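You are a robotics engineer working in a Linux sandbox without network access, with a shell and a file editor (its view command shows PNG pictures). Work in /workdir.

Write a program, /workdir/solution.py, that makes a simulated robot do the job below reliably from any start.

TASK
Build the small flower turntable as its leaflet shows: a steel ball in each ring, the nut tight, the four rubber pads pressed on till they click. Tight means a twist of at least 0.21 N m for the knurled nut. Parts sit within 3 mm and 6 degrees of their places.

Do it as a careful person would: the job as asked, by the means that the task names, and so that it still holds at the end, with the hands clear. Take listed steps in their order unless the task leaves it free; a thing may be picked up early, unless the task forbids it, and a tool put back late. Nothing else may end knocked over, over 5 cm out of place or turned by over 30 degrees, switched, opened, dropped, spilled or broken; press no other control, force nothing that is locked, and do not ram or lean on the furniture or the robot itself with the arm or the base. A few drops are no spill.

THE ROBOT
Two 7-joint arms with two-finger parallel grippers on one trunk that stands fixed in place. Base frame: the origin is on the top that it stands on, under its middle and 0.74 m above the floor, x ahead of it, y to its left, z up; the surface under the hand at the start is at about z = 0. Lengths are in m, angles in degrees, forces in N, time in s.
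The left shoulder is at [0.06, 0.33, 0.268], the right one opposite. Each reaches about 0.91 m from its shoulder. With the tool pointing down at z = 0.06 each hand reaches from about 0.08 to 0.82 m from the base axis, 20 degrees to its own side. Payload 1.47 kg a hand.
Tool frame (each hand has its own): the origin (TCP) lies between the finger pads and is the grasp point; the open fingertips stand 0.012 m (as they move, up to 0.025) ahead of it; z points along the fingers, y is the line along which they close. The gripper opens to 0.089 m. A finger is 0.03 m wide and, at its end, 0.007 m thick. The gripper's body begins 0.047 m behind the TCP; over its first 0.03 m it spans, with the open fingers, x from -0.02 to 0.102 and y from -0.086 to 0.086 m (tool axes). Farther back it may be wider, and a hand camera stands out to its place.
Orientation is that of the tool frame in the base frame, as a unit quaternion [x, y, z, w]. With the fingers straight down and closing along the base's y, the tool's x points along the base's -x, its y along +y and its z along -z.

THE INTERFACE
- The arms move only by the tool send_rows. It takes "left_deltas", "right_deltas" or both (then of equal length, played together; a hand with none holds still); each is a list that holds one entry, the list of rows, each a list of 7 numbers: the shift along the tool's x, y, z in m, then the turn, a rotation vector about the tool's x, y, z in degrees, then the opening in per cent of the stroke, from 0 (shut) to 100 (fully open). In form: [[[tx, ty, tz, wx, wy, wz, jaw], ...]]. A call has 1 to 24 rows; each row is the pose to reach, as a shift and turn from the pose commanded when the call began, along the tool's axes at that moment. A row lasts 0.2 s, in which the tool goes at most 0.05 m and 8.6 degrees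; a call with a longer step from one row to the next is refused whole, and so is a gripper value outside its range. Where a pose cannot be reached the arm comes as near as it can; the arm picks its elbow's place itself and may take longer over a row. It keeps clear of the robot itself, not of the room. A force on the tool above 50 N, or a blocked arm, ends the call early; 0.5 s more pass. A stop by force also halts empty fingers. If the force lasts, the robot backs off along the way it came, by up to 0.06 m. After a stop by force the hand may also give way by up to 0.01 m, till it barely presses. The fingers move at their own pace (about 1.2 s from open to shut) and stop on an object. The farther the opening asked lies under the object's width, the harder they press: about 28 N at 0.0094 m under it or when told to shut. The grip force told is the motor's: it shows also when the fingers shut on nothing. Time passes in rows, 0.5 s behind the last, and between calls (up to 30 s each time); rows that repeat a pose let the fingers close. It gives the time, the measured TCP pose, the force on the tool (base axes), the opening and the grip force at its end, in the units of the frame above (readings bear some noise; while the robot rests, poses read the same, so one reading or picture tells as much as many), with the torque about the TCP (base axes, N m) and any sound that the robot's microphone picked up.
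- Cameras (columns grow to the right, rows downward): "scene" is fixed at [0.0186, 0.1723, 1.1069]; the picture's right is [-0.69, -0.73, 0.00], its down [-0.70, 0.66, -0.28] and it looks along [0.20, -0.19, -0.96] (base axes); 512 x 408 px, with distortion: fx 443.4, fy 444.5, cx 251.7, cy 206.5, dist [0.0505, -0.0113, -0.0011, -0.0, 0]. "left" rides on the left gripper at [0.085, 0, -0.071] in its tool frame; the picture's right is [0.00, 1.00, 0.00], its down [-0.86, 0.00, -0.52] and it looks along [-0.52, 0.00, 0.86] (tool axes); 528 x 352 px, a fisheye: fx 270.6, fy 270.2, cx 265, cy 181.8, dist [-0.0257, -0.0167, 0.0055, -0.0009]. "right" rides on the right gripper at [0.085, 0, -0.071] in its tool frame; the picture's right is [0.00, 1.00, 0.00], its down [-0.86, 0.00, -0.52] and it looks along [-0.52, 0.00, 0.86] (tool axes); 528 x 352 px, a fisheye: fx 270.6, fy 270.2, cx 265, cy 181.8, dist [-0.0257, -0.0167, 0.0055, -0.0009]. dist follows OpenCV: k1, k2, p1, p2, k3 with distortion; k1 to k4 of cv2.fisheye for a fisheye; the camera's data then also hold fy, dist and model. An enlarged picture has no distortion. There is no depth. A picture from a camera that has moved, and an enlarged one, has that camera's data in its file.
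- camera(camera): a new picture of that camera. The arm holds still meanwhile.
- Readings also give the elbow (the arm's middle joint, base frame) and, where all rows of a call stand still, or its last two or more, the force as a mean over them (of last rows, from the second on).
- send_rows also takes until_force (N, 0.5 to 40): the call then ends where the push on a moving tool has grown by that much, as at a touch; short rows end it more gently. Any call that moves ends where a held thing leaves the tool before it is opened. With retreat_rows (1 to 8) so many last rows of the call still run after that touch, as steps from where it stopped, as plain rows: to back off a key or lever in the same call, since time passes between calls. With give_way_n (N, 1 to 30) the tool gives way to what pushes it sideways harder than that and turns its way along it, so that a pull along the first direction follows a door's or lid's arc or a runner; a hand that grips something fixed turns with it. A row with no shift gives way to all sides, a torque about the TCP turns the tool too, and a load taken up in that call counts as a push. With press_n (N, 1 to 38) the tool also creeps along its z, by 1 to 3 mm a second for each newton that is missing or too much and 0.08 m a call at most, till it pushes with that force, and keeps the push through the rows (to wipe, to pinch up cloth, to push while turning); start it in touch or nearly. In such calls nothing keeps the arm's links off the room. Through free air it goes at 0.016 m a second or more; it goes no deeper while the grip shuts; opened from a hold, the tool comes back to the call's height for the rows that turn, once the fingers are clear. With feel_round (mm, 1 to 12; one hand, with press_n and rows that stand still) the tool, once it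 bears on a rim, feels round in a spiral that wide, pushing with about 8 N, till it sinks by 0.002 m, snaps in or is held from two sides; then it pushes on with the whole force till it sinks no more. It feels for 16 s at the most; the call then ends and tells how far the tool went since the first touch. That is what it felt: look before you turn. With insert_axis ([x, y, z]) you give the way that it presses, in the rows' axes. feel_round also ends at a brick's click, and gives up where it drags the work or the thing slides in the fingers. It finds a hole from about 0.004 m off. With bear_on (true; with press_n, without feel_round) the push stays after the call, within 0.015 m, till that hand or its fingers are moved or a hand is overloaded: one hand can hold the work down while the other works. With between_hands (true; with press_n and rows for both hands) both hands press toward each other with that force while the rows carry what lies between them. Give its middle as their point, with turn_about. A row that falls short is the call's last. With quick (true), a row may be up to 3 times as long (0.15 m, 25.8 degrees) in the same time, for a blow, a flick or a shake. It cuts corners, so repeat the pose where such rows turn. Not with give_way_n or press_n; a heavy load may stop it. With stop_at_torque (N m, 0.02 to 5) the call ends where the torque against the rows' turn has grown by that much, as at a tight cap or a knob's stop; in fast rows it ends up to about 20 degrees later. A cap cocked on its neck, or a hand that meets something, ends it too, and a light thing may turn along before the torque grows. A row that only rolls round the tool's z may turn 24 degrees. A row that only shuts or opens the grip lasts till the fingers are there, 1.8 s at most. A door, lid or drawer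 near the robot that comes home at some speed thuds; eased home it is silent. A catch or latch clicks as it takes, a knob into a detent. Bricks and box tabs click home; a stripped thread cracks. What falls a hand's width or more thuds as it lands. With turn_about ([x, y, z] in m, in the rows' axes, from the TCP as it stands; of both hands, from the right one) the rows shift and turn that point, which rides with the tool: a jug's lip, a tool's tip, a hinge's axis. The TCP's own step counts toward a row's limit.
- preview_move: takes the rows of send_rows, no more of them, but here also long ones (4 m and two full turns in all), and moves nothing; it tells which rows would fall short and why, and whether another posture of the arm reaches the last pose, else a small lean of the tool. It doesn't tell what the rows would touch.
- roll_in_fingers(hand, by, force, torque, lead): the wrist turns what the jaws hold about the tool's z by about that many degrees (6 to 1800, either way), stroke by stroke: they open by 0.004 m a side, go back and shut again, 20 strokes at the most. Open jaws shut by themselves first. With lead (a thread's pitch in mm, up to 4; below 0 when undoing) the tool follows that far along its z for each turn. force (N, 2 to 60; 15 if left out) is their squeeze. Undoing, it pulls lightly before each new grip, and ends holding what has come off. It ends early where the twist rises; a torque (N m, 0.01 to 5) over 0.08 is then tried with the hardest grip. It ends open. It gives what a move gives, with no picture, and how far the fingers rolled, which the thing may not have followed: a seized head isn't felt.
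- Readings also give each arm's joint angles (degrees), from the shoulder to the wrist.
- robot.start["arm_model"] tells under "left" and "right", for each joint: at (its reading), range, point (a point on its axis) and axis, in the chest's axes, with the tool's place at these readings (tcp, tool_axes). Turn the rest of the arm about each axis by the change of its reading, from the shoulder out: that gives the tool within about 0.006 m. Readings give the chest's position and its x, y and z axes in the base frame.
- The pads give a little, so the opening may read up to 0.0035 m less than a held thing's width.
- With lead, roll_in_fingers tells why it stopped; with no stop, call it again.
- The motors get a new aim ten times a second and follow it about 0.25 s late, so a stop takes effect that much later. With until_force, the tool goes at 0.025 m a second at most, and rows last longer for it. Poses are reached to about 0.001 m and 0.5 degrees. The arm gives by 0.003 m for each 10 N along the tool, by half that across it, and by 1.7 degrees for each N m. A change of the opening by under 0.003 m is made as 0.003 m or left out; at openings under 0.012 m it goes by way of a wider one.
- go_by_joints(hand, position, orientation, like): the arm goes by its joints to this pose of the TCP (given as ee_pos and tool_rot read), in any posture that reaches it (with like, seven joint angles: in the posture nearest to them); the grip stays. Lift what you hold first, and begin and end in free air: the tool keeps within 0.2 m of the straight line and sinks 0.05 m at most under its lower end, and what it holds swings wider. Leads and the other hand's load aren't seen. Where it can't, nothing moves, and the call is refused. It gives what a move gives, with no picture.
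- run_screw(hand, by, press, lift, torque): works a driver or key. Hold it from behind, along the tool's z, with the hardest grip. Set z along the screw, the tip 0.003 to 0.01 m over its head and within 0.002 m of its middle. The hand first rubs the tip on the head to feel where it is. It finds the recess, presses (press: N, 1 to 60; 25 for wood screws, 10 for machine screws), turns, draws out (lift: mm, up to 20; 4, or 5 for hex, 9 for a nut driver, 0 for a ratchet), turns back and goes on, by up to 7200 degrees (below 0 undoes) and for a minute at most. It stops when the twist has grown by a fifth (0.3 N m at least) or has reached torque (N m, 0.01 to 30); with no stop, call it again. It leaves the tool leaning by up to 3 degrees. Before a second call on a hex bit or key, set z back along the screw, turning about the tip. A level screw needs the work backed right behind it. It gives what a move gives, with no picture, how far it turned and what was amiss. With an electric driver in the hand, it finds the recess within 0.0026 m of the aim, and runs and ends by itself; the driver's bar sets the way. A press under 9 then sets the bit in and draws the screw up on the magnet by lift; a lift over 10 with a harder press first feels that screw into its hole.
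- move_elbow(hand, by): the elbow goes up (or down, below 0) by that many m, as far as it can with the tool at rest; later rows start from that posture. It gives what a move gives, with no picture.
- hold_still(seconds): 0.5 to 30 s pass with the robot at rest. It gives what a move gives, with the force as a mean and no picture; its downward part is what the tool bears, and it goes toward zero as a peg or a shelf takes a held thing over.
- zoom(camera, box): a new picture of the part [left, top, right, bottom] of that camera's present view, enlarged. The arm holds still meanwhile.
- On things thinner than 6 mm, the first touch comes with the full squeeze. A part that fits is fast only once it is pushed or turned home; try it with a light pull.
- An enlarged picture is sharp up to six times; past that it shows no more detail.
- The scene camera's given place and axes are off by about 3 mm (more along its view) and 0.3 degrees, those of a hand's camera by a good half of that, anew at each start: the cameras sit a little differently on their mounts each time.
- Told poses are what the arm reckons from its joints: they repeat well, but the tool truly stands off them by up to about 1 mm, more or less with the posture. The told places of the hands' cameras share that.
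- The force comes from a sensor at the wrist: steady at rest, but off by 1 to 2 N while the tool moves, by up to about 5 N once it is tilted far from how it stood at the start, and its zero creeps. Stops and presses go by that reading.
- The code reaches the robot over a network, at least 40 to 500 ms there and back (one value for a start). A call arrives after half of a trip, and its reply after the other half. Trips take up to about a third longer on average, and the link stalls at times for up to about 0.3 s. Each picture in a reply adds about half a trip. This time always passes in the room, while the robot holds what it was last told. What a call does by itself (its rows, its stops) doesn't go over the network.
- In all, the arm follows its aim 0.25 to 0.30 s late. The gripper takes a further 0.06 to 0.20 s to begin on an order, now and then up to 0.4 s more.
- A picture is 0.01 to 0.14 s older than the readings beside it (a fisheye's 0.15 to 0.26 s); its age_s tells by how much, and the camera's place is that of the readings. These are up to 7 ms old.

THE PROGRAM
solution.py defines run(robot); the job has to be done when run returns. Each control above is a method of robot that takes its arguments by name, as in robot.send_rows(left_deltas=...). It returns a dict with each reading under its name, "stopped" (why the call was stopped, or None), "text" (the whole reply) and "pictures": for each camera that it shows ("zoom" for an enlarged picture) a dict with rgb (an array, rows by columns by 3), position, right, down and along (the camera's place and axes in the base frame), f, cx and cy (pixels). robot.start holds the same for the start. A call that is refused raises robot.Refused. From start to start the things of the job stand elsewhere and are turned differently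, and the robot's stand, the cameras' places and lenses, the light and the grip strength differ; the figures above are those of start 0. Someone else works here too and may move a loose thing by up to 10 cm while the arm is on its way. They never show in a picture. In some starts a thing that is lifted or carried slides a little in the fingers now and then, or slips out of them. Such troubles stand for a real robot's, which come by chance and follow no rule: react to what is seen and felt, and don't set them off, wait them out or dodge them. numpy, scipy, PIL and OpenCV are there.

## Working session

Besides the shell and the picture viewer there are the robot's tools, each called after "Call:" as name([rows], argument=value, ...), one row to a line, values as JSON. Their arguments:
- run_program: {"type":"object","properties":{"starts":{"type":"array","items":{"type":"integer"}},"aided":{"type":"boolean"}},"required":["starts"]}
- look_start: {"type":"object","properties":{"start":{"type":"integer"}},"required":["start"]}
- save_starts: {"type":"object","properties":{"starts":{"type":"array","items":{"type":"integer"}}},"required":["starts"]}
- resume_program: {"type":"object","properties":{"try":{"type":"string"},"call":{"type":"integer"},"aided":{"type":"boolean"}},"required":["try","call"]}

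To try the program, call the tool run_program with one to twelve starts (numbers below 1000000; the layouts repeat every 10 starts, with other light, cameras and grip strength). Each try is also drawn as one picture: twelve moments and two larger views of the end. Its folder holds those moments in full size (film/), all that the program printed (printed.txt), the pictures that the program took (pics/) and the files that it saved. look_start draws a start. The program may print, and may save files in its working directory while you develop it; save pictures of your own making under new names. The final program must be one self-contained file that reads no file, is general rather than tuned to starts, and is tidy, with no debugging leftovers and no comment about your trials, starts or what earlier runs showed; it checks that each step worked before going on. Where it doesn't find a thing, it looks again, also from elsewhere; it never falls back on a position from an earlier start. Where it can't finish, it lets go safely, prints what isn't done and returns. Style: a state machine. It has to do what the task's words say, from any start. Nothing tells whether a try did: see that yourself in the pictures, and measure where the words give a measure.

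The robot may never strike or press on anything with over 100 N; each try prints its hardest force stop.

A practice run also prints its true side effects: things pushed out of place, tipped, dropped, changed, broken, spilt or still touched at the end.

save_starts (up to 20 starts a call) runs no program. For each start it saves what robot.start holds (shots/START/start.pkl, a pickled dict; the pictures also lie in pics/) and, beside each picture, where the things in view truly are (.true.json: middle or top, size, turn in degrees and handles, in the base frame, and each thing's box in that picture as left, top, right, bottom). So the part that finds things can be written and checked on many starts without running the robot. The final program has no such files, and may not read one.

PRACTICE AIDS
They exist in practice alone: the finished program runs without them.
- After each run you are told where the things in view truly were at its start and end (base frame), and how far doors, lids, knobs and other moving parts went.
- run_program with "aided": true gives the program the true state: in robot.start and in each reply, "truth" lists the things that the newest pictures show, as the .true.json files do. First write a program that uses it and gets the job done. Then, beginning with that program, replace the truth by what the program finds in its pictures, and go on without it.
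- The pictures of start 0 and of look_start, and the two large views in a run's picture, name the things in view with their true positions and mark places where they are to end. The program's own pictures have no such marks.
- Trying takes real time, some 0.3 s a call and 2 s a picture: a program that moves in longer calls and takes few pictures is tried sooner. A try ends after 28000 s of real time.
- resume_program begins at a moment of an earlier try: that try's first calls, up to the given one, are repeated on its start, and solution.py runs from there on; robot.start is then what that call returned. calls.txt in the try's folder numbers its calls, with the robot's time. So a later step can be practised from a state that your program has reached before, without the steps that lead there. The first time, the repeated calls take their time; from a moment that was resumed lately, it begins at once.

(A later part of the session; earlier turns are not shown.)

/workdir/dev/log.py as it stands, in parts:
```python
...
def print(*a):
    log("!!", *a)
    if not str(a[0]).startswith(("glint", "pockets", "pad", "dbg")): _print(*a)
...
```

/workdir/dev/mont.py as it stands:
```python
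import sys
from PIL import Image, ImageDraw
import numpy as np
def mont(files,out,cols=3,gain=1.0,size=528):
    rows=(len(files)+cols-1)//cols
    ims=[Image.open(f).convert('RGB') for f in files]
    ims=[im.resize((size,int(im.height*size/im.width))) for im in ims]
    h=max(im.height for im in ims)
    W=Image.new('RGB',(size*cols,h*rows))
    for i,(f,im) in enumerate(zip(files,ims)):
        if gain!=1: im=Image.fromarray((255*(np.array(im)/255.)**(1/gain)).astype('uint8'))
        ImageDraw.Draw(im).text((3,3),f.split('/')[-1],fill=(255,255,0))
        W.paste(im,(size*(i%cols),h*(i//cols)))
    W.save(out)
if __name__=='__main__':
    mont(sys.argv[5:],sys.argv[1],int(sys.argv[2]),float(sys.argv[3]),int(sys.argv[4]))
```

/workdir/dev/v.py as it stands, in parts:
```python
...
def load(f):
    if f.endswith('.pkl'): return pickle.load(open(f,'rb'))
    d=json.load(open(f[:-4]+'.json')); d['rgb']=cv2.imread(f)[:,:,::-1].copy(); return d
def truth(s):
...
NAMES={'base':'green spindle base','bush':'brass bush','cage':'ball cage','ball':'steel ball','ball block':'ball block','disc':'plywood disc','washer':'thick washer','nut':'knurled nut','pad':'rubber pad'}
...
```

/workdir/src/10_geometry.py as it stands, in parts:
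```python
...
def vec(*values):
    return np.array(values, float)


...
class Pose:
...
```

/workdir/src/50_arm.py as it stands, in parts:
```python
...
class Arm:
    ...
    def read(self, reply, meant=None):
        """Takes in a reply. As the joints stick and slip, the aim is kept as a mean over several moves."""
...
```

```bash
cd /workdir; sed -n '401,$p' src/60_job.py
```

```text
        level = self.centre[2] = arm.pose.p[2] - fingertip(arm.gap) - BASE_TOP
        arm.rise(0.07)
        arm.set_fingers(STROKE)
        pictures, terrain = [first], self.terrain()
        for spin in (-115, 0, 115):
            pose = Pose(self.centre + UP * 0.115, tool_axes(arm.joints.azimuth(self.centre) - 180 - spin))
            if terrain.crowding(pose, STROKE, arm.other_shoulder) < 4:
                arm.jump(pose)
                pictures.append(sight(0.09)[0])
        found = fit(BASE, self.base.pose, pictures, vec(0.01, 0.01, 0, 0.3, 0.3, 0), 0.005,
                    mount_freedom=vec(0.002, 0.002, 0.003, 0.2, 0.2, 0.2))
        if found.score < 0.7:
            raise Trouble("the pictures of the base don't agree")
        arm.mount, self.levels[arm] = arm.mount @ found.mount, level
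        return State.CALIBRATE

    def inspect(self):
        """Looks at the turntable from above and takes from the picture where it is and what is on it."""
        self.hover(self.centre + UP * 0.16, [self.arm] if self.arm else self.arms)
        self.centre[2] = self.levels[self.arm]
        picture = self.arm.look(self.centre + UP * 0.035, 0.105)
        covered = bool(self.mounted[DISC])
        found = locate(*self.top(), picture, 0.012, freedom=FLAT)
        if found.score < 0.45:
            if covered and self.kind is DISC:
                self.mounted[DISC].clear()
                raise Trouble("the disc isn't in its place")
            self.find_turntable()
        self.centre[:2] = found.pose.p[:2]
        if covered:
            self.turns[DISC] = found.pose.yaw
        elif self.kind in (CAGE, BALL, DISC):
            self.turns[CAGE] = locate(CAGE, self.seat(CAGE), picture, 0.004, freedom=FLAT).pose.yaw
        expected = len(self.mounted[self.kind])
        for shape in {self.kind, BALL if self.kind is DISC and not covered else self.kind}:
            self.mounted[shape] = {index for index in range(PARTS[shape].count)
                                   if sits_at(shape, self.seat(shape, index), picture)}
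        if len(self.mounted[self.kind]) < expected:
            self.last_seen = self.centre.copy()
            raise Trouble(f"a {self.kind.name} isn't in its place")
        progress = sum(map(len, self.mounted.values()))
        if progress > self.best:
            self.best, self.tries = progress, 0
        if self.mounted[NUT] and not self.nut_tight:
            return State.TIGHTEN
        self.clicked &= self.mounted[PAD]
        if self.mounted[PAD] - self.clicked:
            return State.PRESS
        due = [shape for shape, how in PARTS.items() if len(self.mounted[shape]) < how.count]
        if not due:
            return State.FINISHED
        self.kind = due[0]
        return State.APPROACH

    def search(self):
        """Looks for a part that isn't where it was, or has fallen."""
        shape = self.kind
        if shape is BALL and not any(thing.shape is TRAY for thing in self.loose):
            shape = TRAY
        levels = [0.0]
        if shape.radius < 0.02:
            levels += [DISC.height, DISC_TOP if self.mounted[DISC] else BASE_TOP]
        self.add(shape, self.sweep(shape, self.centre if self.last_seen is None else self.last_seen, levels))
        return State.APPROACH

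    def approach(self):
        """Chooses the next part and a grip for it, and looks at it from right above that grip."""
        known = [thing for thing in self.loose if thing.shape is self.kind]
        if not known:
            return State.SEARCH
        part = min(known, key=lambda thing: (len(thing.tried), thing.holder is not None, self.room.leeway(thing.pose.p[None])))
        self.part = part.holder or part
        may_slide = self.may_slide(self.part)
        try:
            arm, grip = self.plan_grip(part)
        except Trouble:
            if may_slide:
                return State.SLIDE
            raise
        if may_slide and len(part.tried) > 1:
            return State.SLIDE
        if arm is not self.arm:
            self.take(arm)
            return State.INSPECT
        arm.opening = PARTS[self.kind].width + PARTS[self.kind].play
        self.part, self.grip = part, self.line_up(part, grip)
        return State.PICK if self.grip else State.APPROACH

    def plan_grip(self, part):
        shape, how, pose = part.shape, PARTS[part.shape], part.pose
        foot = shape.points(pose)[:, 2].min()
        lying = 45 < pose.tilt < 135
        yaws, leans = range(0, 360, 10), (0, 6, 12, 18, 24)
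        if lying:
            yaws, leans = bearing(-pose.R[:, 2]) + np.arange(0, 360, 180 if shape is BUSH else 360), (24, 18, 12)
        elif shape.radius > 0.02:
            yaws, leans = pose.yaw + np.arange(0, 360, 180 if shape is DISC else 15), (0,)
        options = []
        for yaw, lean in itertools.product(yaws, leans):
            R = tool_axes(yaw, lean)
            between_fingers = vec(-0.003 if lying else min(lean / 1500, 0.01), 0, fingertip(how.width) - 0.004)
            grip = Pose(shape.middle(pose) - R @ between_fingers, R)
            grip.p[2] += foot + (0.001 if lying else how.tip) - lowest_finger(grip, how.width)
            if leaning(pose):
                R = swing(UP, pose.R[:, 2]) @ R
                grip = Pose(pose @ (UP * how.tip) - R @ (UP * fingertip(how.width)), R)
            price = (24 - lean if lying or pose.tilt > 135 else lean) / 2
            price += sum(3 for earlier in part.tried if norm(turn_vector(R @ earlier.T)) < 25)
            options += [(price + self.detour(arm, grip.p), arm, grip) for arm in self.arms]
        return self.cheapest(options, how.width + how.play, self.terrain(part), 0.001)

    def pick(self):
        """Feels for what the part stands on, grips the part at a known height over that and lifts it."""
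        arm, part, grip = self.arm, self.part, self.grip
        shape, how = part.shape, PARTS[part.shape]
        heights = shape.points(part.pose)[:, 2]
        ends = grip @ np.concatenate([box_surface(*box, 0.004) for box in finger_boxes(arm.opening)[:2]])
        floor = heights.min() + 0.006 if shape is CAGE else self.terrain(part).under(ends).max()
        touch = grip.shifted(UP * (floor - lowest_finger(grip, arm.opening)))
        arm.settle(touch.shifted(UP * (heights.max() + 0.004 - floor)))
        error = ORIGIN
        if leaning(part.pose) or floor < heights.min() - 0.002:
            if arm.lower(grip.p[2]) and arm.pose.p[2] > grip.p[2] + 0.002:
                raise Trouble(f"the fingers didn't get down beside the {shape.name}")
        elif arm.lower(touch.p[2] - 0.004) and abs(arm.pose.p[2] - touch.p[2]) < 0.003:
            error = UP * (lowest_finger(arm.pose, arm.gap) - floor)
        else:
            raise Trouble(f"the fingers didn't get down beside the {shape.name}")
        arm.move(grip.shifted(error))
        arm.set_fingers(how.width - SQUEEZE)
        if not -0.004 < arm.gap - how.width < 0.0015:
            raise Trouble(f"the fingers didn't close on the {shape.name}")
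        held = arm.pose.inv() @ part.pose.shifted(error)
        if shape is BALL:
            held = Pose(BALL.middle(held) + UP * BALL.radius, FINGERS_DOWN)
        held.p[1] = 0.0
        self.forget(part)
        arm.load, arm.load_width = Thing(shape, held), how.width
        arm.rise(0.016)
        askew = part.pose.tilt > 3 or (shape is NUT and grip.tilt < 178)
        return State.SET_DOWN if askew else State.MOUNT

    def slide(self):
        """Slides a large thing that stands too near a post or a wall out to where the hands can get at it."""
        thing, how = self.part, SLIDING[self.part.shape]
        outline = thing.pose @ thing.shape.edges(UP)[0]
        others = self.terrain(thing)
        outline = outline[others.under(outline, 0.008) == 0]
        shifts = [polar(length, angle) for angle in range(0, 360, 15)
                  for length in np.arange(0.01, how.limit - self.slid[thing.shape] + 0.001, 0.01)]
        free = [shift for shift in shifts if not any(others.under(outline + shift * share, 0.008).any() for share in np.arange(1, 0, -0.15))]
        shift = max(free + [ORIGIN], key=lambda shift: min(self.space(thing, shift), 0.01) - 0.2 * norm(shift))
        options = []
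        for hold, yaw, lean in itertools.product(thing.pose @ how.holds, range(0, 360, 15), (0, 8)):
            grip = Pose(hold.copy(), tool_axes(thing.pose.yaw + yaw, lean))
            grip.p += grip.R @ vec(0, 0, -fingertip(how.width))
            grip.p[2] += hold[2] - lowest_finger(grip, how.width + how.play)
            ahead = unit(shift) @ (hold - thing.pose.p)
            options += [(lean / 2 - 100 * ahead + self.detour(arm, hold), arm, grip) for arm in self.arms]
        self.slid[thing.shape] += 0.01
        arm, grip = self.cheapest(options, how.width + how.play, self.terrain(), 0.001)
        self.take(arm)
        arm.opening = how.width + how.play
        grip = self.line_up(thing, grip)
        if grip:
            arm.settle(grip.shifted(UP * 0.025))
            if arm.lower(grip.p[2]) and arm.pose.p[2] > grip.p[2] + 0.003:
                raise Trouble(f"the fingers didn't get down beside the {thing.shape.name}")
            arm.set_fingers(how.width - SQUEEZE)
            self.slid[thing.shape] += norm(shift) - 0.01
            arm.send(between(arm.aim, arm.aim.shifted(shift + UP * 0.001), 0.006), until_force=15)
            self.relocate(thing, thing.pose.shifted((arm.pose.p - grip.p) * (1, 1, 0)))
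            arm.set_fingers(how.width + how.play)
            arm.rise(0.05)
        return State.CALIBRATE if thing is self.base else State.APPROACH

    def mount(self):
        """Carries the part over its place, lines the two up by a close picture and lowers it home."""
        arm, load = self.arm, self.arm.load
        shape, how = load.shape, PARTS[load.shape]
        options = [(0.0, arm, Pose(self.seat(shape, index).p, turn(z=angle)) @ load.pose.inv(), index)
                   for index in set(range(how.count)) - self.mounted[shape]
                   for angle in self.turns[CAGE] + np.arange(0, 360, 45 if shape is DISC else 15)]
        _, home, index = self.cheapest(options, how.width + 0.008, self.terrain(), 0.008)
        seat = self.seat(shape, index)

        def with_foot_at(height):
            return home.shifted(UP * (height - how.seat))

        wide_bore = shape in (CAGE, DISC)
        over = with_foot_at(SPINDLE_TOP + 0.008 if wide_bore else how.rim + 0.03)
        self.go(over)
        arm.settle(over)
        if wide_bore and arm.lower(with_foot_at(how.rim + 0.003).p[2]):
            raise Trouble(f"the {shape.name} doesn't go over the spindle")
        tip = seat.p + UP * ((SPINDLE_TOP if wide_bore else how.rim) - how.seat)
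        expected = arm.pose @ load.pose
        picture = arm.look((tip + shape.middle(expected)) / 2, 0.04 if shape is BALL else 0.03)
        found = fit(shape, expected, [picture], vec(0.002, 0.002, 0.0003, 0.5, 0.5, 2 * wide_bore))
        if shape is not BALL:
            if found.score < 0.4 or norm(found.pose.p - expected.p) > 0.003:
                raise Trouble(f"the {shape.name} has slid in the fingers")
            load.pose = arm.pose.inv() @ found.pose
        mark, mark_pose = (CAGE, self.seat(CAGE)) if shape is BALL else (PIN_TIP, Pose(tip))
        found = fit(mark, mark_pose, [picture], vec(0.001, 0.001, 0, 0, 0, 2 * (shape is BALL)), 0.002)
        if found.score < 0.4:
            raise Trouble(f"the {mark.name} isn't under the {shape.name}")
        home = home.shifted((found.pose @ mark_pose.inv() @ seat).p - (home @ load.pose).p)
        arm.settle(with_foot_at(how.rim + 0.003))
        self.insert(with_foot_at(THREAD_START) if shape is NUT else home)
        if wide_bore:
            self.turns[shape] = (arm.pose @ load.pose).yaw
        self.mounted[shape].add(index)
        arm.load = None
        if shape is NUT:
            return State.TIGHTEN
        arm.set_fingers(how.width + 0.008)
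        arm.rise(0.04)
        return State.INSPECT

    def insert(self, home):
        arm = self.arm
        reached = home.p[2] + {BALL: 0.009, PAD: 0.004}.get(arm.load.shape, 0.0025)
        arm.lower(home.p[2] - 0.003, 4.0)
        for spiral in (2, 3, 5):
            if arm.pose.p[2] > reached:
                arm.send([arm.aim] * 2, press_n=8, feel_round=spiral)
        if arm.pose.p[2] > reached:
            raise Trouble(f"the {arm.load.shape.name} doesn't go home")

    def press(self):
        """Presses a pad that sits on its peg home with the shut fingertips."""
        arm, index = self.arm, min(self.mounted[PAD] - self.clicked)
        top = self.seat(PAD, index).p + UP * PAD.height
        arm.opening = 0.0
        self.hover(top + UP * 0.015, [arm], anchor=UP * fingertip(0.0))
        if not arm.lower(top[2] + fingertip(0.0) - 0.004):
            raise Trouble("the pad wasn't felt on its peg")
        arm.heard = ""
        for force in (22.0, 34.0):
            if "snap" not in arm.heard:
                arm.lower(arm.pose.p[2] - 0.018, force)
        if "snap" not in arm.heard and arm.pose.p[2] - fingertip(arm.gap) > top[2] + 0.0006:
            raise Trouble("the pad doesn't click")
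        self.clicked.add(index)
        arm.rise(0.03)
        arm.opening = 0.04
        return State.INSPECT

    def tighten(self):
        """Rolls the nut down till the twist is reached; if it was let go, it is first felt for and taken again."""
        arm, how = self.arm, PARTS[NUT]
        if arm.opening > how.width:
            arm.opening = 0.016
            tips = UP * fingertip(arm.opening)
            self.hover(self.centre + UP * (SPINDLE_TOP + NUT.height + 0.008), [arm], anchor=tips)
            if not arm.lower(self.centre[2] + SPINDLE_TOP + tips[2] - 0.003):
                raise Trouble("the nut wasn't felt on the spindle")
            grip = arm.pose.shifted(UP * (fingertip(how.width) + how.tip - NUT.height) - tips)
            arm.rise(0.003)
            arm.set_fingers(how.width + how.play)
            arm.move(grip, 0.005)
        arm.opening = how.width + how.play
        for _ in range(4):
            arm.read(arm.call("roll_in_fingers", hand=arm.side, by=1080, force=15,
                              torque=TIGHTENING_TORQUE, lead=THREAD_PITCH_MM))
            if arm.stopped:
                break
        down = arm.pose.p[2] - fingertip(how.width) - how.tip < self.seat(NUT).p[2] + 0.004
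        self.nut_tight = down and "torque asked for" in arm.stopped
        if not self.nut_tight:
            raise Trouble("the nut didn't get tight")
        arm.rise(0.04)
        return State.INSPECT

    def set_down(self):
        """Stands the held part on a free spot of the table, to be taken afresh."""
        arm, load = self.arm, self.arm.load
        shape, how = load.shape, PARTS[load.shape]
        terrain = self.terrain()
        spots = vec(*itertools.product(np.arange(0.18, 0.56, 0.02), np.arange(-0.42, 0.43, 0.02), (0.0,)))
        free = [spot for spot in spots if terrain.under(spot + ring_points(shape.radius + 0.004), 0.008).max() == 0
                and terrain.under(spot, 0.024) == 0]
        free.sort(key=lambda spot: norm(spot - arm.pose.p))
        now = arm.pose.R @ load.pose.R
        if shape is BUSH and (load.pose.R[0, 2] < -0.5 or now[2, 2] < -0.5):
            load.pose = load.pose @ Pose(UP * shape.height, turn(y=180))
        tool = swing(load.pose.R[:, 2], UP)
        if Pose(ORIGIN, tool).tilt < 135:
            tool = tool_axes(0, -56)
        options = []
        for spot, angle in itertools.product(free[:120:3], range(0, 360, 20)):
            R = turn(z=angle) @ tool
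            pose = shape.resting(spot, R @ load.pose.R) @ load.pose.inv()
            options.append((10 * norm(spot - arm.pose.p), arm, pose, spot))
        _, pose, spot = self.cheapest(options, how.width + how.play, terrain, 0.004)
        self.go(pose.shifted(UP * 0.02))
        arm.lower(pose.p[2] - 0.008)
        arm.load, self.last_seen = None, spot
        upright = (pose @ load.pose).tilt < 30
        arm.set_fingers(how.width + how.play)
        arm.rise(0.05)
        if upright:
            self.add(shape, Pose(spot, turn(z=(pose @ load.pose).yaw)))
        return State.APPROACH

    def recover(self):
        """Gets the hand clear after a mishap and has another look."""
        self.tries += 1
        arm = self.arm
        if arm and arm.load:
            arm.rise(max(0.01, SPINDLE_TOP + 0.015 - arm.load.shape.points(arm.pose @ arm.load.pose)[:, 2].min()))
            return State.SET_DOWN
        if arm and arm.pose.p[2] < 0.13:
            self.last_seen = arm.pose.p
            arm.set_fingers(max(arm.opening, arm.gap + 0.008))
            arm.rise(0.14 - arm.pose.p[2])
        if self.tries > MOST_TRIES:
            return State.FINISHED
        return State.SURVEY if self.base is None or self.tries % 3 == 0 else State.CALIBRATE

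    def leave(self):
        """Puts down what is still held and takes the hands away."""
        arm = self.arm
        if arm and arm.load:
            arm.load = None
            arm.lower(0.0)
            arm.set_fingers(arm.gap + 0.012)
            arm.rise(0.1)
        self.take(None)

    def run(self):
        state = State.SURVEY
        while state is not State.FINISHED and self.tries <= MOST_TRIES + 3:
            try:
                state = getattr(self, state.name.lower())()
            except Trouble as trouble:
                print(f"{state.name}: {trouble}.")
                state = State.RECOVER
        try:
            self.leave()
        except Trouble as trouble:
            print(f"While leaving: {trouble}.")
        print("Not done: " + ", ".join(self.undone()) + "." if self.undone() else "The turntable is built.")


def run(robot):
    Job(robot).run()
```

```bash
cd /workdir; cat dev/log.py; cat dev/ed.py dev/v.py; ls runs/024_start27 runs/024_start27/film; head -20 runs/024_start27/calls.txt; head -30 runs/024_start27/log.txt
```

```text
# ---- development log
import time as _time
np.set_printoptions(precision=2, suppress=True, linewidth=200)
_LOG = open("log.txt", "w"); _N = [0]; _T = [0.0]; _print = print
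def log(*a): _print(*a, file=_LOG, flush=True)
def print(*a):
    log("!!", *a)
    if not str(a[0]).startswith(("glint", "pockets", "pad", "dbg")): _print(*a)
_fit = fit
def fit(shape, pose, pictures, *a, **k):
    f = _fit(shape, pose, pictures, *a, **k); _N[0] += 1
    log(f"    fit#{_N[0]} {shape.name} score {f.score:.2f} at {f.pose.p*1000} moved {(f.pose.p-pose.p)*1000} yaw {f.pose.yaw:.1f} tilt {f.pose.tilt:.1f}" + (f" mount {f.mount.p*1000} {turn_vector(f.mount.R)}" if norm(f.mount.p) else ""))
    pic = pictures[-1]; im = pic.rgb[:, :, ::-1].astype("u1").copy()
    placed = pic.camera @ f.mount.inv() @ pic.camera.inv() @ f.pose
    pts, px, ac, found = pic.find_edges(shape, placed, 0.0005)
    for (u, v), ok in zip(pic.project(placed @ pts), found):
        cv2.circle(im, (int(u*16), int(v*16)), 16, (0, 255, 0) if ok else (0, 0, 255), -1, cv2.LINE_AA, 4)
    cv2.imwrite(f"f{_N[0]:03d}_{shape.name[:6].replace(' ','')}.jpg", im)
    return f
_call = Arm.call
def _logged(self, control, **k):
    r = _call(self, control, **k)
    if "time" in r:
        _T[0] = r["time"]; s = self.side; rows = k.get(s + "_deltas", [[]])[0]
        opts = {a: b for a, b in k.items() if a in ("until_force", "press_n", "feel_round", "by", "torque")}
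        log(f"  {r['time']:6.1f} {s[0]} {control[:5]} n={len(rows)} {opts or ''} p={vec(*r[s+'_ee_pos'])*1000} gap={r[s+'_finger_gap']*1000:.1f} F={r[s+'_ft_force']} sw={r[s+'_joint angles'][0]-r[s+'_joint angles'][2]:.0f} q4,7={[round(r[s+'_joint angles'][i]) for i in (3,6)]} out={self.joints.outreach(vec(*r[s+'_joint angles'])):.3f} {(r['stopped'] or '').replace('the force on the tool changed by as much as was asked','TOUCH')[:90]} {r.get('heard') or ''}")
    return r
Arm.call = _logged
def _wrap(name):
    f = getattr(Job, name)
    def g(self):
        log(f"== {name} {self.kind.name} t={_T[0]}")
        out = f(self)
        if name == "survey":
            for t in self.loose: t.shape is not BALL and log("    ", t.shape.name, t.pose.p*1000, round(t.pose.yaw))
            cv2.imwrite("terrain.png", (np.sqrt(self.terrain().heights()/0.35)*255).astype("u1")[::-1, ::-1])
            import pickle; pickle.dump(dict(centre=self.centre, heights=self.room.heights, walls=self.room.walls, loose=[(t.shape.name, t.pose.p, t.pose.R) for t in self.loose if t.shape is not BALL]), open(f"survey{_T[0]:.0f}.pkl", "wb")); log("    walls", self.room.walls)
        return out
    setattr(Job, name, g)
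for _s in State:
    if hasattr(Job, _s.name.lower()): _wrap(_s.name.lower())

_glint = glint
def glint(picture, pose):
    g = _glint(picture, pose); log(f"    glint {g:.2f} at {pose.p*1000}"); return g
def edit(p, pairs):
    p='/workdir/src/'+p if not p.startswith('/') else p
    s=open(p).read()
    for a,b in pairs:
        assert s.count(a)==1,(s.count(a),a)
        s=s.replace(a,b)
    open(p,'w').write(s)
def between(p, a, b, new):
    p='/workdir/src/'+p if not p.startswith('/') else p
    s=open(p).read(); assert s.count(a)==1,(s.count(a),a)
    i=s.index(a); j=s.index(b,i+len(a)) if b else len(s)
    open(p,'w').write(s[:i]+new+s[j:])
import sys,json,glob,pickle,time,os
exec(''.join(open(f).read() for f in sorted(glob.glob('/workdir/src/*.py'))))
np.set_printoptions(precision=4,suppress=True,linewidth=170)
def load(f):
    if f.endswith('.pkl'): return pickle.load(open(f,'rb'))
    d=json.load(open(f[:-4]+'.json')); d['rgb']=cv2.imread(f)[:,:,::-1].copy(); return d
def truth(s):
    T=[]
    for f in glob.glob(f'/workdir/shots/{s}/pics/*.true.json'):
        for t in json.load(open(f))['things']:
            if not any(t['name']==u['name'] and t['centre']==u['centre'] for u in T): T.append(t)
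    B=np.array([t['centre'] for t in T if t['name']=='steel ball'])
    if len(B)==8 and not any(t['name']=='ball block' for t in T):
        c=B.mean(0); ax=np.linalg.svd((B-c)[:,:2])[2][1]
        T.append(dict(name='ball block',centre=[c[0],c[1],0.007],foot_top_z=[0,0.014],yaw=bearing(ax)))
    return T
NAMES={'base':'green spindle base','bush':'brass bush','cage':'ball cage','ball':'steel ball','ball block':'ball block','disc':'plywood disc','washer':'thick washer','nut':'knurled nut','pad':'rubber pad'}
def overlay(pic,items,k=1.0,gain=1.0):
    im=(255*(pic.rgb[:,:,::-1]/255)**(1/gain)).astype('u1'); im=cv2.resize(im,None,fx=k,fy=k,interpolation=cv2.INTER_CUBIC)
    for shape,pose in items:
        pts,px,ac,found=pic.find_edges(shape,pose,0.0005)
        for (u,v),f in zip(pic.project(pose@pts),found):
            cv2.circle(im,(int(((u+.5)*k-.5)*16),int(((v+.5)*k-.5)*16)),14,(0,255,0) if f else (0,0,255),-1,cv2.LINE_AA,4)
    return im
def sheet(ims,cols,size,name='/tmp/m.png',labels=None):
    ims=[cv2.resize(i,(size,size*i.shape[0]//i.shape[1]),interpolation=cv2.INTER_AREA) for i in ims]; h=max(i.shape[0] for i in ims)
    W=np.zeros((h*((len(ims)+cols-1)//cols),size*cols,3),'u1')
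    for n,i in enumerate(ims):
        if labels: cv2.putText(i,str(labels[n]),(3,13),0,0.45,(0,255,255),1,cv2.LINE_AA)
        W[h*(n//cols):h*(n//cols)+i.shape[0],size*(n%cols):size*(n%cols+1)]=i
    cv2.imwrite(name,W)
def residuals(S,pose,p,w=0.001):
    res={}
    pts,px,ac,ok=p.find_edges(S,pose,w)
    pr=p.project(pose@pts); out=unit(p.project(pose@(pts+1e-4*unit(pts*(1,1,0))))-pr)
    d=((px-pr)*out).sum(1)/p.pixels_per_metre(pose.p)*1000
    for q,dd,o in zip(pts,d,ok):
        if o: res.setdefault((float(round(norm(q[:2])*1000,1)),float(round(q[2]*1000,1))),[]).append(dd)
    return {a:(len(b),round(float(np.median(b)),2)) for a,b in sorted(res.items()) if len(b)>8}
runs/024_start27:
calls.txt
f001_base.jpg
f002_base.jpg
f003_base.jpg
f004_base.jpg
f005_base.jpg
f006_base.jpg
f007_base.jpg
f008_base.jpg
f009_base.jpg
f010_base.jpg
f011_base.jpg
f012_bush.jpg
f013_bush.jpg
f014_bush.jpg
f015_pin.jpg
f016_base.jpg
f017_bush.jpg
f018_base.jpg
f019_cage.jpg
f020_cage.jpg
f021_cage.jpg
f022_cage.jpg
f023_cage.jpg
f024_cage.jpg
f025_cage.jpg
f026_pin.jpg
f027_base.jpg
f028_cage.jpg
f029_cage.jpg
f030_base.jpg
f031_cage.jpg
f032_ballb.jpg
f033_ball.jpg
f034_cage.jpg
f035_base.jpg
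f036_cage.jpg
f037_ballb.jpg
f038_ball.jpg
f039_cage.jpg
f040_base.jpg
f041_cage.jpg
f042_ballb.jpg
f043_ball.jpg
f044_cage.jpg
f045_base.jpg
f046_cage.jpg
f047_ballb.jpg
f048_ball.jpg
f049_cage.jpg
f050_base.jpg
f051_cage.jpg
f052_ballb.jpg
f053_ball.jpg
f054_cage.jpg
f055_base.jpg
f056_cage.jpg
f057_ballb.jpg
f058_ball.jpg
f059_cage.jpg
f060_base.jpg
f061_cage.jpg
f062_ballb.jpg
f063_ball.jpg
f064_cage.jpg
f065_base.jpg
f066_cage.jpg
f067_ballb.jpg
f068_ball.jpg
f069_cage.jpg
f070_base.jpg
f071_cage.jpg
f072_base.jpg
f073_cage.jpg
f074_disc.jpg
f075_disc.jpg
f076_disc.jpg
f077_pin.jpg
f078_disc.jpg
f079_disc.jpg
f080_disc.jpg
f081_washer.jpg
f082_washer.jpg
f083_washer.jpg
f084_pin.jpg
f085_disc.jpg
f086_washer.jpg
f087_nut.jpg
f088_nut.jpg
f089_pin.jpg
f090_disc.jpg
f091_nut.jpg
f092_disc.jpg
f093_pad.jpg
f094_pad.jpg
f095_pad.jpg
f096_pad.jpg
f097_pad.jpg
f098_pad.jpg
f099_pad.jpg
f100_pin.jpg
f101_disc.jpg
f102_pad.jpg
f103_pad.jpg
f104_pad.jpg
f105_pad.jpg
f106_disc.jpg
f107_pad.jpg
f108_pad.jpg
f109_pad.jpg
f110_pad.jpg
f111_pad.jpg
f112_pad.jpg
f113_pad.jpg
f114_pin.jpg
f115_disc.jpg
f116_pad.jpg
f117_pad.jpg
f118_pad.jpg
f119_pad.jpg
f120_disc.jpg
f121_pad.jpg
f122_pad.jpg
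f123_pad.jpg
f124_pad.jpg
f125_pad.jpg
f126_pad.jpg
f127_pad.jpg
f128_pin.jpg
f129_disc.jpg
f130_pad.jpg
f131_pad.jpg
f132_pad.jpg
f133_pad.jpg
f134_disc.jpg
f135_pad.jpg
f136_pad.jpg
f137_pad.jpg
f138_pad.jpg
f139_pad.jpg
f140_pad.jpg
f141_pad.jpg
f142_pin.jpg
f143_disc.jpg
f144_pad.jpg
f145_pad.jpg
f146_pad.jpg
f147_pad.jpg
f148_disc.jpg
f149_pad.jpg
f150_pad.jpg
f151_pad.jpg
f152_pad.jpg
film
film.png
log.txt
pics
printed.txt
solution.py
survey27.pkl
terrain.png

runs/024_start27/film:
00_0s.png
01_25s.png
02_83s.png
03_109s.png
04_139s.png
05_185s.png
06_251s.png
07_310s.png
08_388s.png
09_480s.png
10_726s.png
11_860s.png
1 1.4 s send_rows
2 2.2 s send_rows
3 7.1 s go_by_joints
4 7.9 s send_rows
5 9.2 s send_rows
6 11.8 s go_by_joints
7 13.3 s go_by_joints
8 13.3 s camera
9 14.7 s go_by_joints
10 14.7 s camera
11 16.8 s go_by_joints
12 16.8 s camera
13 19.2 s go_by_joints
14 21.5 s go_by_joints
15 21.6 s camera
16 23.0 s go_by_joints
17 23.1 s camera
18 25.1 s go_by_joints
19 25.2 s camera
20 26.9 s go_by_joints
== survey bush t=0.0
     1.4 r send_ n=1  p=[ 185.6 -595.8  394.4] gap=88.8 F=[0.0, -0.1, 0.0] sw=-78 q4,7=[120, 112] out=0.291  
     2.2 r send_ n=1  p=[ 185.5 -595.7  419.8] gap=88.8 F=[-0.2, -0.8, -0.3] sw=-78 q4,7=[114, 112] out=0.298  
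     7.1 r go_by n=0  p=[ 300.1 -330.3  520.2] gap=88.8 F=[-0.3, -0.5, 0.4] sw=-20 q4,7=[95, -96] out=0.399  
     7.9 l send_ n=1  p=[461.8 -31.5 305.3] gap=88.8 F=[0.0, 0.0, 0.2] sw=28 q4,7=[89, -137] out=0.359  
     9.2 l send_ n=3  p=[461.6 -31.2 419.2] gap=88.8 F=[-0.2, -0.2, -0.3] sw=27 q4,7=[62, -136] out=0.341  
    11.8 l go_by n=0  p=[300.5 329.3 520.4] gap=88.8 F=[0.1, 0.1, 0.4] sw=-21 q4,7=[95, -96] out=0.398  
    13.3 r go_by n=0  p=[319.5 -67.9 352.9] gap=88.8 F=[-0.5, -0.2, 0.1] sw=-22 q4,7=[124, -66] out=0.420  
    14.7 r go_by n=0  p=[ 319.9 -241.3  354.8] gap=88.8 F=[0.0, -0.2, -0.5] sw=-20 q4,7=[132, -90] out=0.395  
    16.8 r go_by n=0  p=[ 320.2 -394.4  358. ] gap=88.8 F=[-0.5, -0.6, -0.4] sw=-23 q4,7=[129, -111] out=0.381  
    19.2 r go_by n=0  p=[ 299.8 -330.   519.9] gap=88.8 F=[-0.4, -0.4, -0.2] sw=-28 q4,7=[95, -98] out=0.389  
    21.5 l go_by n=0  p=[320.   68.7 353.6] gap=88.8 F=[-0.5, 0.1, -0.2] sw=-21 q4,7=[124, -66] out=0.421  
    23.0 l go_by n=0  p=[320.  242.1 355.1] gap=88.8 F=[0.1, -0.1, 0.3] sw=-20 q4,7=[132, -90] out=0.395  
    25.1 l go_by n=0  p=[320.1 393.4 357.2] gap=88.8 F=[-0.1, 0.0, -0.1] sw=-23 q4,7=[129, -112] out=0.381  
    26.9 l go_by n=0  p=[300.2 329.4 519.7] gap=88.8 F=[0.3, 0.2, 0.2] sw=-28 q4,7=[95, -99] out=0.388  
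     cage [ 216. -249.    0.] -7
     disc [300. 204.   0.] -85
     ball block [ 303. -414.    0.] 75
     nut [ 439.5 -322.5    0. ] 0
     bush [463.5 -84.    0. ] 0
     pad [339.  367.5   0. ] 0
     pad [471.  57.   0.] 0
     pad [453.  187.5   0. ] 0
     pad [516. 264.   0.] 0
     washer [ 397.5 -199.5    0. ] 0
    walls (np.float64(-0.6439999999999999), np.float64(0.5560000000000012))
== calibrate bush t=26.9
    53.2 l send_ n=18  p=[336.7 -50.5 169.4] gap=88.8 F=[-0.1, -0.2, 0.0] sw=-53 q4,7=[122, -91] out=0.379  
    54.3 l hold_ n=0  p=[335.9 -49.7 169.4] gap=88.8 F=[-0.1, -0.1, 0.1] sw=-53 q4,7=[122, -91] out=0.380  
    fit#1 base score 0.88 at [336.91 -49.32  -0.18] moved [ 0.91 -0.32 -0.18] yaw -0.0 tilt 0.1
```

```bash
cd /workdir; grep -n "slide" -A25 runs/024_start30/log.txt | head -120
```

```text
173:== slide ball t=224.0
174-   230.2 r send_ n=24  p=[ 275.2 -181.5   96.5] gap=88.7 F=[0.0, 0.2, -0.1] sw=-22 q4,7=[167, -31] out=0.425  
175-   233.5 r send_ n=13  p=[ 279.5 -288.1   73.5] gap=88.7 F=[-0.1, -0.2, -0.1] sw=-40 q4,7=[176, -2] out=0.383  
176-    fit#48 ball block score 0.94 at [ 210.33 -283.33    0.  ] moved [0.33 0.67 0.  ] yaw 85.4 tilt 0.0
177-    glint 1.11 at [ 271.46 -309.29   11.  ]
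178-    glint 1.05 at [ 229.59 -305.94   11.  ]
179-    glint 0.88 at [ 187.72 -302.58   11.  ]
180-    glint 0.93 at [ 145.86 -299.23   11.  ]
181-    glint 0.98 at [ 274.81 -267.43   11.  ]
182-    glint 0.97 at [ 232.94 -264.07   11.  ]
183-    glint 0.98 at [ 191.08 -260.72   11.  ]
184-    glint 0.86 at [ 149.21 -257.36   11.  ]
185-   235.1 r send_ n=3  p=[ 279.3 -288.8   37.8] gap=88.7 F=[-0.5, 0.0, 0.1] sw=-43 q4,7=[177, -3] out=0.390  
186-   235.9 r send_ n=1  p=[ 280.4 -289.1   38.5] gap=88.7 F=[-0.1, -0.1, 0.1] sw=-42 q4,7=[177, -3] out=0.391  
187-   239.2 r send_ n=13 {'until_force': 3.0} p=[ 280.5 -289.1   13.2] gap=88.7 F=[0.0, 0.1, 0.0] sw=-45 q4,7=[177, -3] out=0.398  
188-   240.4 r send_ n=1  p=[ 281.3 -288.9   15.8] gap=80.1 F=[-0.7, -1.0, 6.3] sw=-45 q4,7=[177, -3] out=0.397  
189-   241.7 r send_ n=7 {'until_force': 15} p=[ 289.1 -286.8   15.9] gap=80.1 F=[0.6, 0.0, 1.0] sw=-47 q4,7=[176, -2] out=0.397 stopped in row 3 (right hand): the force on the tool passed its limit at 50 N (the reading 
190-   242.9 r send_ n=1  p=[ 288.9 -286.9   15.6] gap=88.7 F=[0.0, 0.2, -0.1] sw=-48 q4,7=[176, -2] out=0.397  
191-   244.6 r send_ n=5  p=[ 288.4 -286.8   65.6] gap=88.7 F=[-0.1, -0.1, -0.2] sw=-41 q4,7=[175, -2] out=0.386  
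192-== approach ball t=244.6
193-!! APPROACH: there is no room or reach for the hand.
194-== recover ball t=244.6
195-   245.5 r send_ n=1  p=[ 288.5 -286.9   65.4] gap=88.7 F=[0.1, -0.1, -0.4] sw=-41 q4,7=[174, -2] out=0.386  
196-   247.6 r send_ n=7  p=[ 288.6 -287.2  140.8] gap=88.7 F=[0.0, 0.0, 0.0] sw=-35 q4,7=[168, -2] out=0.376  
197-== calibrate ball t=247.6
198-== inspect ball t=247.6
```

```bash
cd /workdir; python3 dev/mont.py /tmp/m.png 2 1 640 runs/024_start27/film/00_0s.png runs/024_start27/film/01_25s.png runs/024_start30/film/00_0s.png $(ls runs/024_start30/film/*.png | tail -1); grep -n "241.7" -r runs/024_start30/calls.txt; sed -n 160,260p runs/024_start30/log.txt | cut -c1-400
```

```text
129:129 241.7 s send_rows
    fit#43 cage score 0.81 at [257.24 116.12  52.46] moved [-0.92 -0.61 -0.18] yaw 30.2 tilt 0.3
    fit#44 pin score 0.96 at [258.33 117.7   69.46] moved [-0.34  0.14  0.  ] yaw 0.0 tilt 0.0
   198.7 r send_ n=1  p=[258.9 117.7  83.2] gap=34.0 F=[-0.1, 0.0, -0.3] sw=-13 q4,7=[122, -86] out=0.333  
   200.1 r send_ n=18 {'until_force': 4.0} p=[258.9 118.4  79.5] gap=34.0 F=[-0.2, 0.6, -0.3] sw=-12 q4,7=[122, -86] out=0.331 stopped in row 4 (right hand): TOUCH; the commanded pose now lies on the row's line, as fa 
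   218.9 r send_ n=2 {'press_n': 8, 'feel_round': 2} p=[257.2 119.3  50.1] gap=34.0 F=[-0.1, -4.8, 9.8] sw=-9 q4,7=[123, -83] out=0.320  
   220.6 r send_ n=1  p=[257.1 119.2  50. ] gap=42.0 F=[0.2, 0.0, 0.1] sw=-9 q4,7=[123, -83] out=0.320  
   222.1 r send_ n=4  p=[256.  118.8  86.3] gap=42.0 F=[-0.1, 0.0, -0.1] sw=-15 q4,7=[122, -85] out=0.335  
== inspect cage t=222.1
   224.0 r send_ n=6  p=[258.5 118.3 160.3] gap=41.7 F=[0.2, 0.1, 0.2] sw=-22 q4,7=[118, -92] out=0.357  
    fit#45 base score 0.81 at [259.   117.65   0.92] moved [0.33 0.09 0.46] yaw -0.0 tilt 0.0
    fit#46 cage score 0.88 at [257.63 118.58  20.63] moved [ 0.63 -1.06  0.17] yaw 30.6 tilt 0.0
    fit#47 cage score 0.89 at [257.6  118.59  20.75] moved [-1.4   0.95  0.28] yaw 30.6 tilt 0.0
== approach ball t=224.0
== slide ball t=224.0
   230.2 r send_ n=24  p=[ 275.2 -181.5   96.5] gap=88.7 F=[0.0, 0.2, -0.1] sw=-22 q4,7=[167, -31] out=0.425  
   233.5 r send_ n=13  p=[ 279.5 -288.1   73.5] gap=88.7 F=[-0.1, -0.2, -0.1] sw=-40 q4,7=[176, -2] out=0.383  
    fit#48 ball block score 0.94 at [ 210.33 -283.33    0.  ] moved [0.33 0.67 0.  ] yaw 85.4 tilt 0.0
    glint 1.11 at [ 271.46 -309.29   11.  ]
    glint 1.05 at [ 229.59 -305.94   11.  ]
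    glint 0.88 at [ 187.72 -302.58   11.  ]
    glint 0.93 at [ 145.86 -299.23   11.  ]
    glint 0.98 at [ 274.81 -267.43   11.  ]
    glint 0.97 at [ 232.94 -264.07   11.  ]
    glint 0.98 at [ 191.08 -260.72   11.  ]
    glint 0.86 at [ 149.21 -257.36   11.  ]
   235.1 r send_ n=3  p=[ 279.3 -288.8   37.8] gap=88.7 F=[-0.5, 0.0, 0.1] sw=-43 q4,7=[177, -3] out=0.390  
   235.9 r send_ n=1  p=[ 280.4 -289.1   38.5] gap=88.7 F=[-0.1, -0.1, 0.1] sw=-42 q4,7=[177, -3] out=0.391  
   239.2 r send_ n=13 {'until_force': 3.0} p=[ 280.5 -289.1   13.2] gap=88.7 F=[0.0, 0.1, 0.0] sw=-45 q4,7=[177, -3] out=0.398  
   240.4 r send_ n=1  p=[ 281.3 -288.9   15.8] gap=80.1 F=[-0.7, -1.0, 6.3] sw=-45 q4,7=[177, -3] out=0.397  
   241.7 r send_ n=7 {'until_force': 15} p=[ 289.1 -286.8   15.9] gap=80.1 F=[0.6, 0.0, 1.0] sw=-47 q4,7=[176, -2] out=0.397 stopped in row 3 (right hand): the force on the tool passed its limit at 50 N (the reading 
   242.9 r send_ n=1  p=[ 288.9 -286.9   15.6] gap=88.7 F=[0.0, 0.2, -0.1] sw=-48 q4,7=[176, -2] out=0.397  
   244.6 r send_ n=5  p=[ 288.4 -286.8   65.6] gap=88.7 F=[-0.1, -0.1, -0.2] sw=-41 q4,7=[175, -2] out=0.386  
== approach ball t=244.6
!! APPROACH: there is no room or reach for the hand.
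== recover ball t=244.6
   245.5 r send_ n=1  p=[ 288.5 -286.9   65.4] gap=88.7 F=[0.1, -0.1, -0.4] sw=-41 q4,7=[174, -2] out=0.386  
   247.6 r send_ n=7  p=[ 288.6 -287.2  140.8] gap=88.7 F=[0.0, 0.0, 0.0] sw=-35 q4,7=[168, -2] out=0.376  
== calibrate ball t=247.6
== inspect ball t=247.6
   251.3 r send_ n=15  p=[258.7 117.9 160.3] gap=88.7 F=[-0.1, 0.1, -0.1] sw=-56 q4,7=[118, 35] out=0.370  
    fit#49 base score 0.77 at [258.69 118.02   0.46] moved [-0.31  0.37 -0.01] yaw -2.9 tilt 0.0
    fit#50 cage score 0.88 at [257.32 118.97  20.17] moved [ 0.63 -1.05 -0.3 ] yaw 30.7 tilt 0.0
    glint 0.06 at [310.29 148.64  20.46]
    glint 0.04 at [273.53 176.16  20.46]
    glint 0.08 at [228.07 169.62  20.46]
    glint 0.11 at [200.55 132.86  20.46]
    glint 0.06 at [207.09  87.4   20.46]
    glint 0.03 at [243.85  59.88  20.46]
    glint 0.06 at [289.3   66.42  20.46]
    glint 0.05 at [316.82 103.18  20.46]
== approach ball t=251.3
!! APPROACH: there is no room or reach for the hand.
== recover ball t=251.3
== calibrate ball t=251.3
== inspect ball t=251.3
   253.1 r go_by n=0  p=[258.2 117.6 160.4] gap=88.7 F=[0.1, 0.1, -0.1] sw=-23 q4,7=[118, 29] out=0.357  
   254.0 r send_ n=1  p=[259.6 118.3 160.4] gap=88.7 F=[-0.1, -0.2, -0.1] sw=-24 q4,7=[119, 28] out=0.358  
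    fit#51 base score 0.77 at [259.15 118.04   0.46] moved [ 0.46  0.02 -0.  ] yaw -3.3 tilt 0.0
    fit#52 cage score 0.88 at [257.79 118.95  20.11] moved [ 0.64 -1.09 -0.35] yaw 30.6 tilt 0.0
    glint 0.05 at [310.77 148.62  20.46]
    glint 0.05 at [274.02 176.17  20.46]
    glint 0.07 at [228.56 169.66  20.46]
    glint 0.10 at [201.02 132.91  20.46]
    glint 0.07 at [207.53  87.45  20.46]
    glint 0.04 at [244.27  59.91  20.46]
    glint 0.05 at [289.73  66.42  20.46]
    glint 0.05 at [317.28 103.17  20.46]
== approach ball t=254.0
!! APPROACH: there is no room or reach for the hand.
== recover ball t=254.0
== survey ball t=254.0
   258.6 r send_ n=17  p=[ 329.2 -220.5  399.8] gap=88.7 F=[-0.1, 0.1, -0.2] sw=10 q4,7=[119, -71] out=0.462  
   260.0 r go_by n=0  p=[ 300.2 -330.   520.2] gap=88.7 F=[-0.4, -0.2, 0.0] sw=-21 q4,7=[95, -96] out=0.398  
   260.9 l send_ n=1  p=[300.  330.2 519.7] gap=88.7 F=[-0.2, -0.3, -0.2] sw=-19 q4,7=[95, -96] out=0.400  
   261.8 l send_ n=1  p=[300.  330.2 519.7] gap=88.7 F=[-0.3, -0.2, -0.5] sw=-19 q4,7=[95, -96] out=0.400  
   262.6 l go_by n=0  p=[300.  330.2 519.7] gap=88.7 F=[-0.2, -0.2, -0.2] sw=-19 q4,7=[95, -96] out=0.400  
   263.5 r send_ n=1  p=[ 300.2 -329.9  519.8] gap=88.7 F=[0.0, 0.2, -0.3] sw=-21 q4,7=[95, -96] out=0.398  
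   264.4 r send_ n=1  p=[ 300.2 -329.9  519.8] gap=88.7 F=[-0.2, 0.2, -0.1] sw=-21 q4,7=[95, -96] out=0.398  
   265.2 r go_by n=0  p=[ 300.2 -329.9  519.8] gap=88.7 F=[-0.2, 0.1, -0.3] sw=-21 q4,7=[95, -96] out=0.398  
   266.9 r go_by n=0  p=[319.8 -68.4 352.8] gap=88.7 F=[-0.2, 0.1, 0.0] sw=-22 q4,7=[124, -66] out=0.421  
   269.2 r go_by n=0  p=[ 319.8 -240.9  355.3] gap=88.7 F=[0.0, 0.0, -0.3] sw=-20 q4,7=[132, -90] out=0.395  
   270.7 r go_by n=0  p=[ 320.6 -394.2  357.4] gap=88.7 F=[0.0, 0.0, -0.2] sw=-23 q4,7=[129, -111] out=0.381  
   272.3 r go_by n=0  p=[ 300.4 -329.6  520.4] gap=88.7 F=[-0.2, -0.1, -0.3] sw=-28 q4,7=[95, -98] out=0.388  
   274.1 l go_by n=0  p=[320.   68.1 352.5] gap=88.7 F=[-0.5, -0.6, 0.3] sw=-22 q4,7=[124, -66] out=0.420  
   275.5 l go_by n=0  p=[319.7 241.8 355.3] gap=88.7 F=[-0.8, -0.5, 0.4] sw=-20 q4,7=[132, -90] out=0.395  
   277.8 l go_by n=0  p=[320.5 393.3 357.6] gap=88.7 F=[-0.5, -0.2, 0.0] sw=-23 q4,7=[129, -111] out=0.381  
   280.3 l go_by n=0  p=[299.9 330.3 519.8] gap=88.7 F=[-0.2, -0.3, -0.2] sw=-28 q4,7=[95, -98] out=0.388  
     disc [267. 381.   0.] 80
     ball block [ 219. -282.    0.] 85
     nut [ 429.  -148.5    0. ] 0
     pad [444. 327.   0.] 0
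     pad [540. 339.   0.] 0
     pad [402.  199.5   0. ] 0
     pad [505.5 435.    0. ] 0
     washer [423.  -64.5   0. ] 0
    walls (np.float64(-0.4939999999999998), np.float64(0.7060000000000013))
== calibrate ball t=280.3
== inspect ball t=280.3
   302.3 l send_ n=15  p=[258.  117.7 159.5] gap=88.7 F=[-0.5, -0.5, 0.0] sw=-37 q4,7=[156, -112] out=0.407  
    fit#53 base score 0.79 at [259.02 118.16   0.81] moved [-0.98 -0.84  0.31] yaw 0.1 tilt 0.0
    fit#54 cage score 0.86 at [257.59 119.02  20.54] moved [0.57 0.86 0.04] yaw 30.8 tilt 0.0
```

View /tmp/m.png

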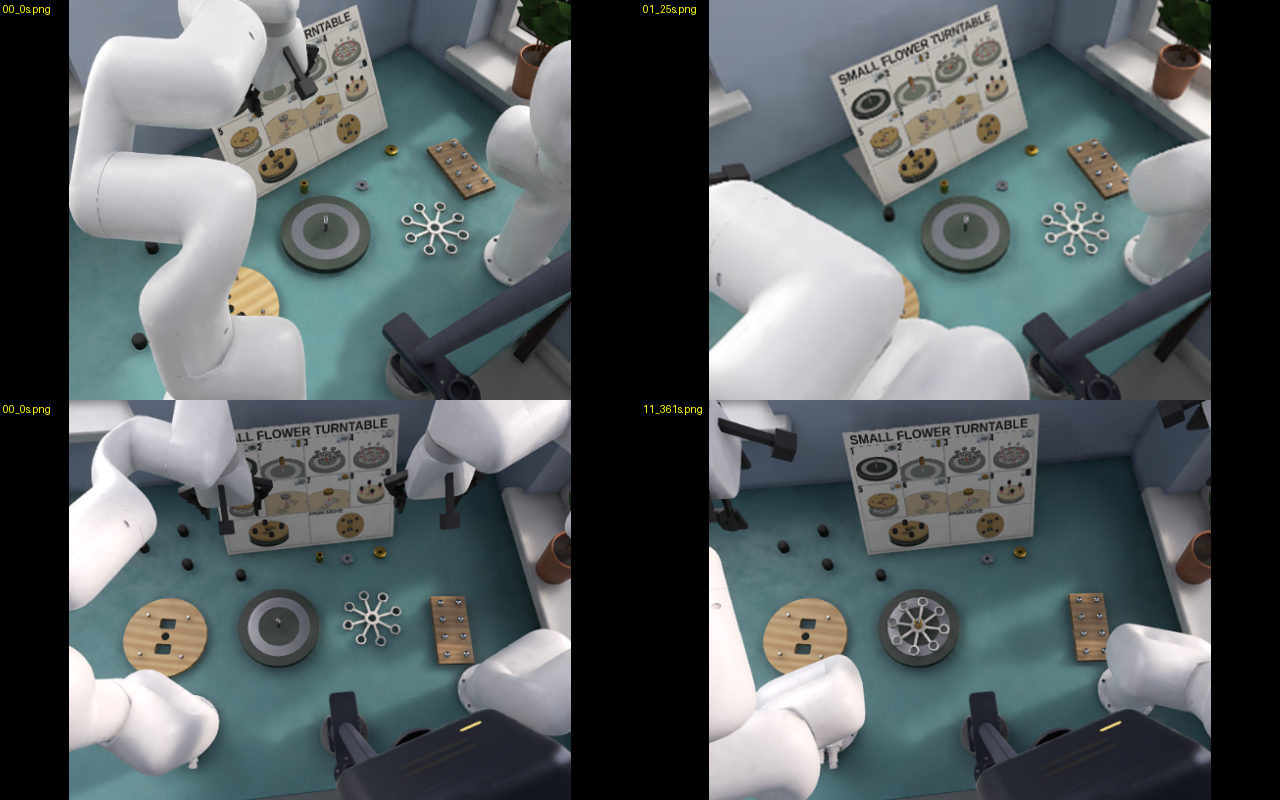

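```bash
cd /workdir; ls shots | sort -n | tr '\n' ' '; cat > /tmp/p.py <<'E'
exec(open('/workdir/dev/v.py').read())
for s in sorted(map(int,os.listdir('/workdir/shots'))):
    st=load(f'/workdir/shots/{s}/start.pkl')
    T=truth(s)
    others=[(t['name'],np.round(t['centre'],2).tolist(),np.round(t.get('size',[0]),2).tolist(),np.round(t.get('foot_top_z',[0]),2).tolist()) for t in T if t['name'] not in NAMES.values()]
    a=[Pose(vec(*st[f'{k}_ee_pos']),Rotation.from_quat(st[f'{k}_tool_rot']).as_matrix()) for k in ('right','left')]
    print(s,[ (p.p.round(2).tolist(),round(p.yaw)) for p in a], others if s<10 or s==27 else '')
E
python3 /tmp/p.py
```

```text
0 1 2 3 4 5 6 8 9 10 11 12 13 14 15 16 17 18 19 0 [([0.42, -0.2, 0.26], 0), ([0.37, 0.13, 0.34], 0)] []
1 [([0.41, -0.35, 0.3], 0), ([0.55, 0.04, 0.3], 0)] []
2 [([0.4, -0.42, 0.3], 0), ([0.46, -0.0, 0.29], 0)] []
3 [([0.48, -0.41, 0.33], 0), ([0.51, 0.06, 0.27], 0)] []
4 [([0.17, -0.6, 0.41], 0), ([0.46, -0.04, 0.22], 0)] []
5 [([0.42, -0.39, 0.3], 0), ([0.39, -0.03, 0.31], 0)] []
6 [([0.41, -0.48, 0.3], 0), ([0.46, -0.06, 0.22], 0)] []
8 [([0.44, -0.13, 0.28], 0), ([0.43, 0.16, 0.26], 0)] []
9 [([0.39, -0.25, 0.3], 0), ([0.44, 0.16, 0.29], 0)] []
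10 [([0.43, -0.18, 0.33], 0), ([0.37, 0.13, 0.3], 0)] 
11 [([0.4, -0.36, 0.3], 0), ([0.52, 0.09, 0.27], 0)] 
12 [([0.35, -0.42, 0.33], 0), ([0.39, -0.03, 0.33], 0)] 
13 [([0.38, -0.26, 0.3], 0), ([0.39, 0.05, 0.28], 0)] 
14 [([0.17, -0.6, 0.43], 0), ([0.39, -0.03, 0.31], 0)] 
15 [([0.43, -0.46, 0.27], 0), ([0.46, 0.03, 0.28], 0)] 
16 [([0.45, -0.46, 0.25], 0), ([0.46, -0.02, 0.27], 0)] 
17 [([0.5, -0.44, 0.24], 0), ([0.46, -0.02, 0.28], 0)] 
18 [([0.37, -0.12, 0.3], 0), ([0.44, 0.21, 0.27], 0)] 
19 [([0.41, -0.21, 0.34], 0), ([0.38, 0.1, 0.31], 0)] 
```

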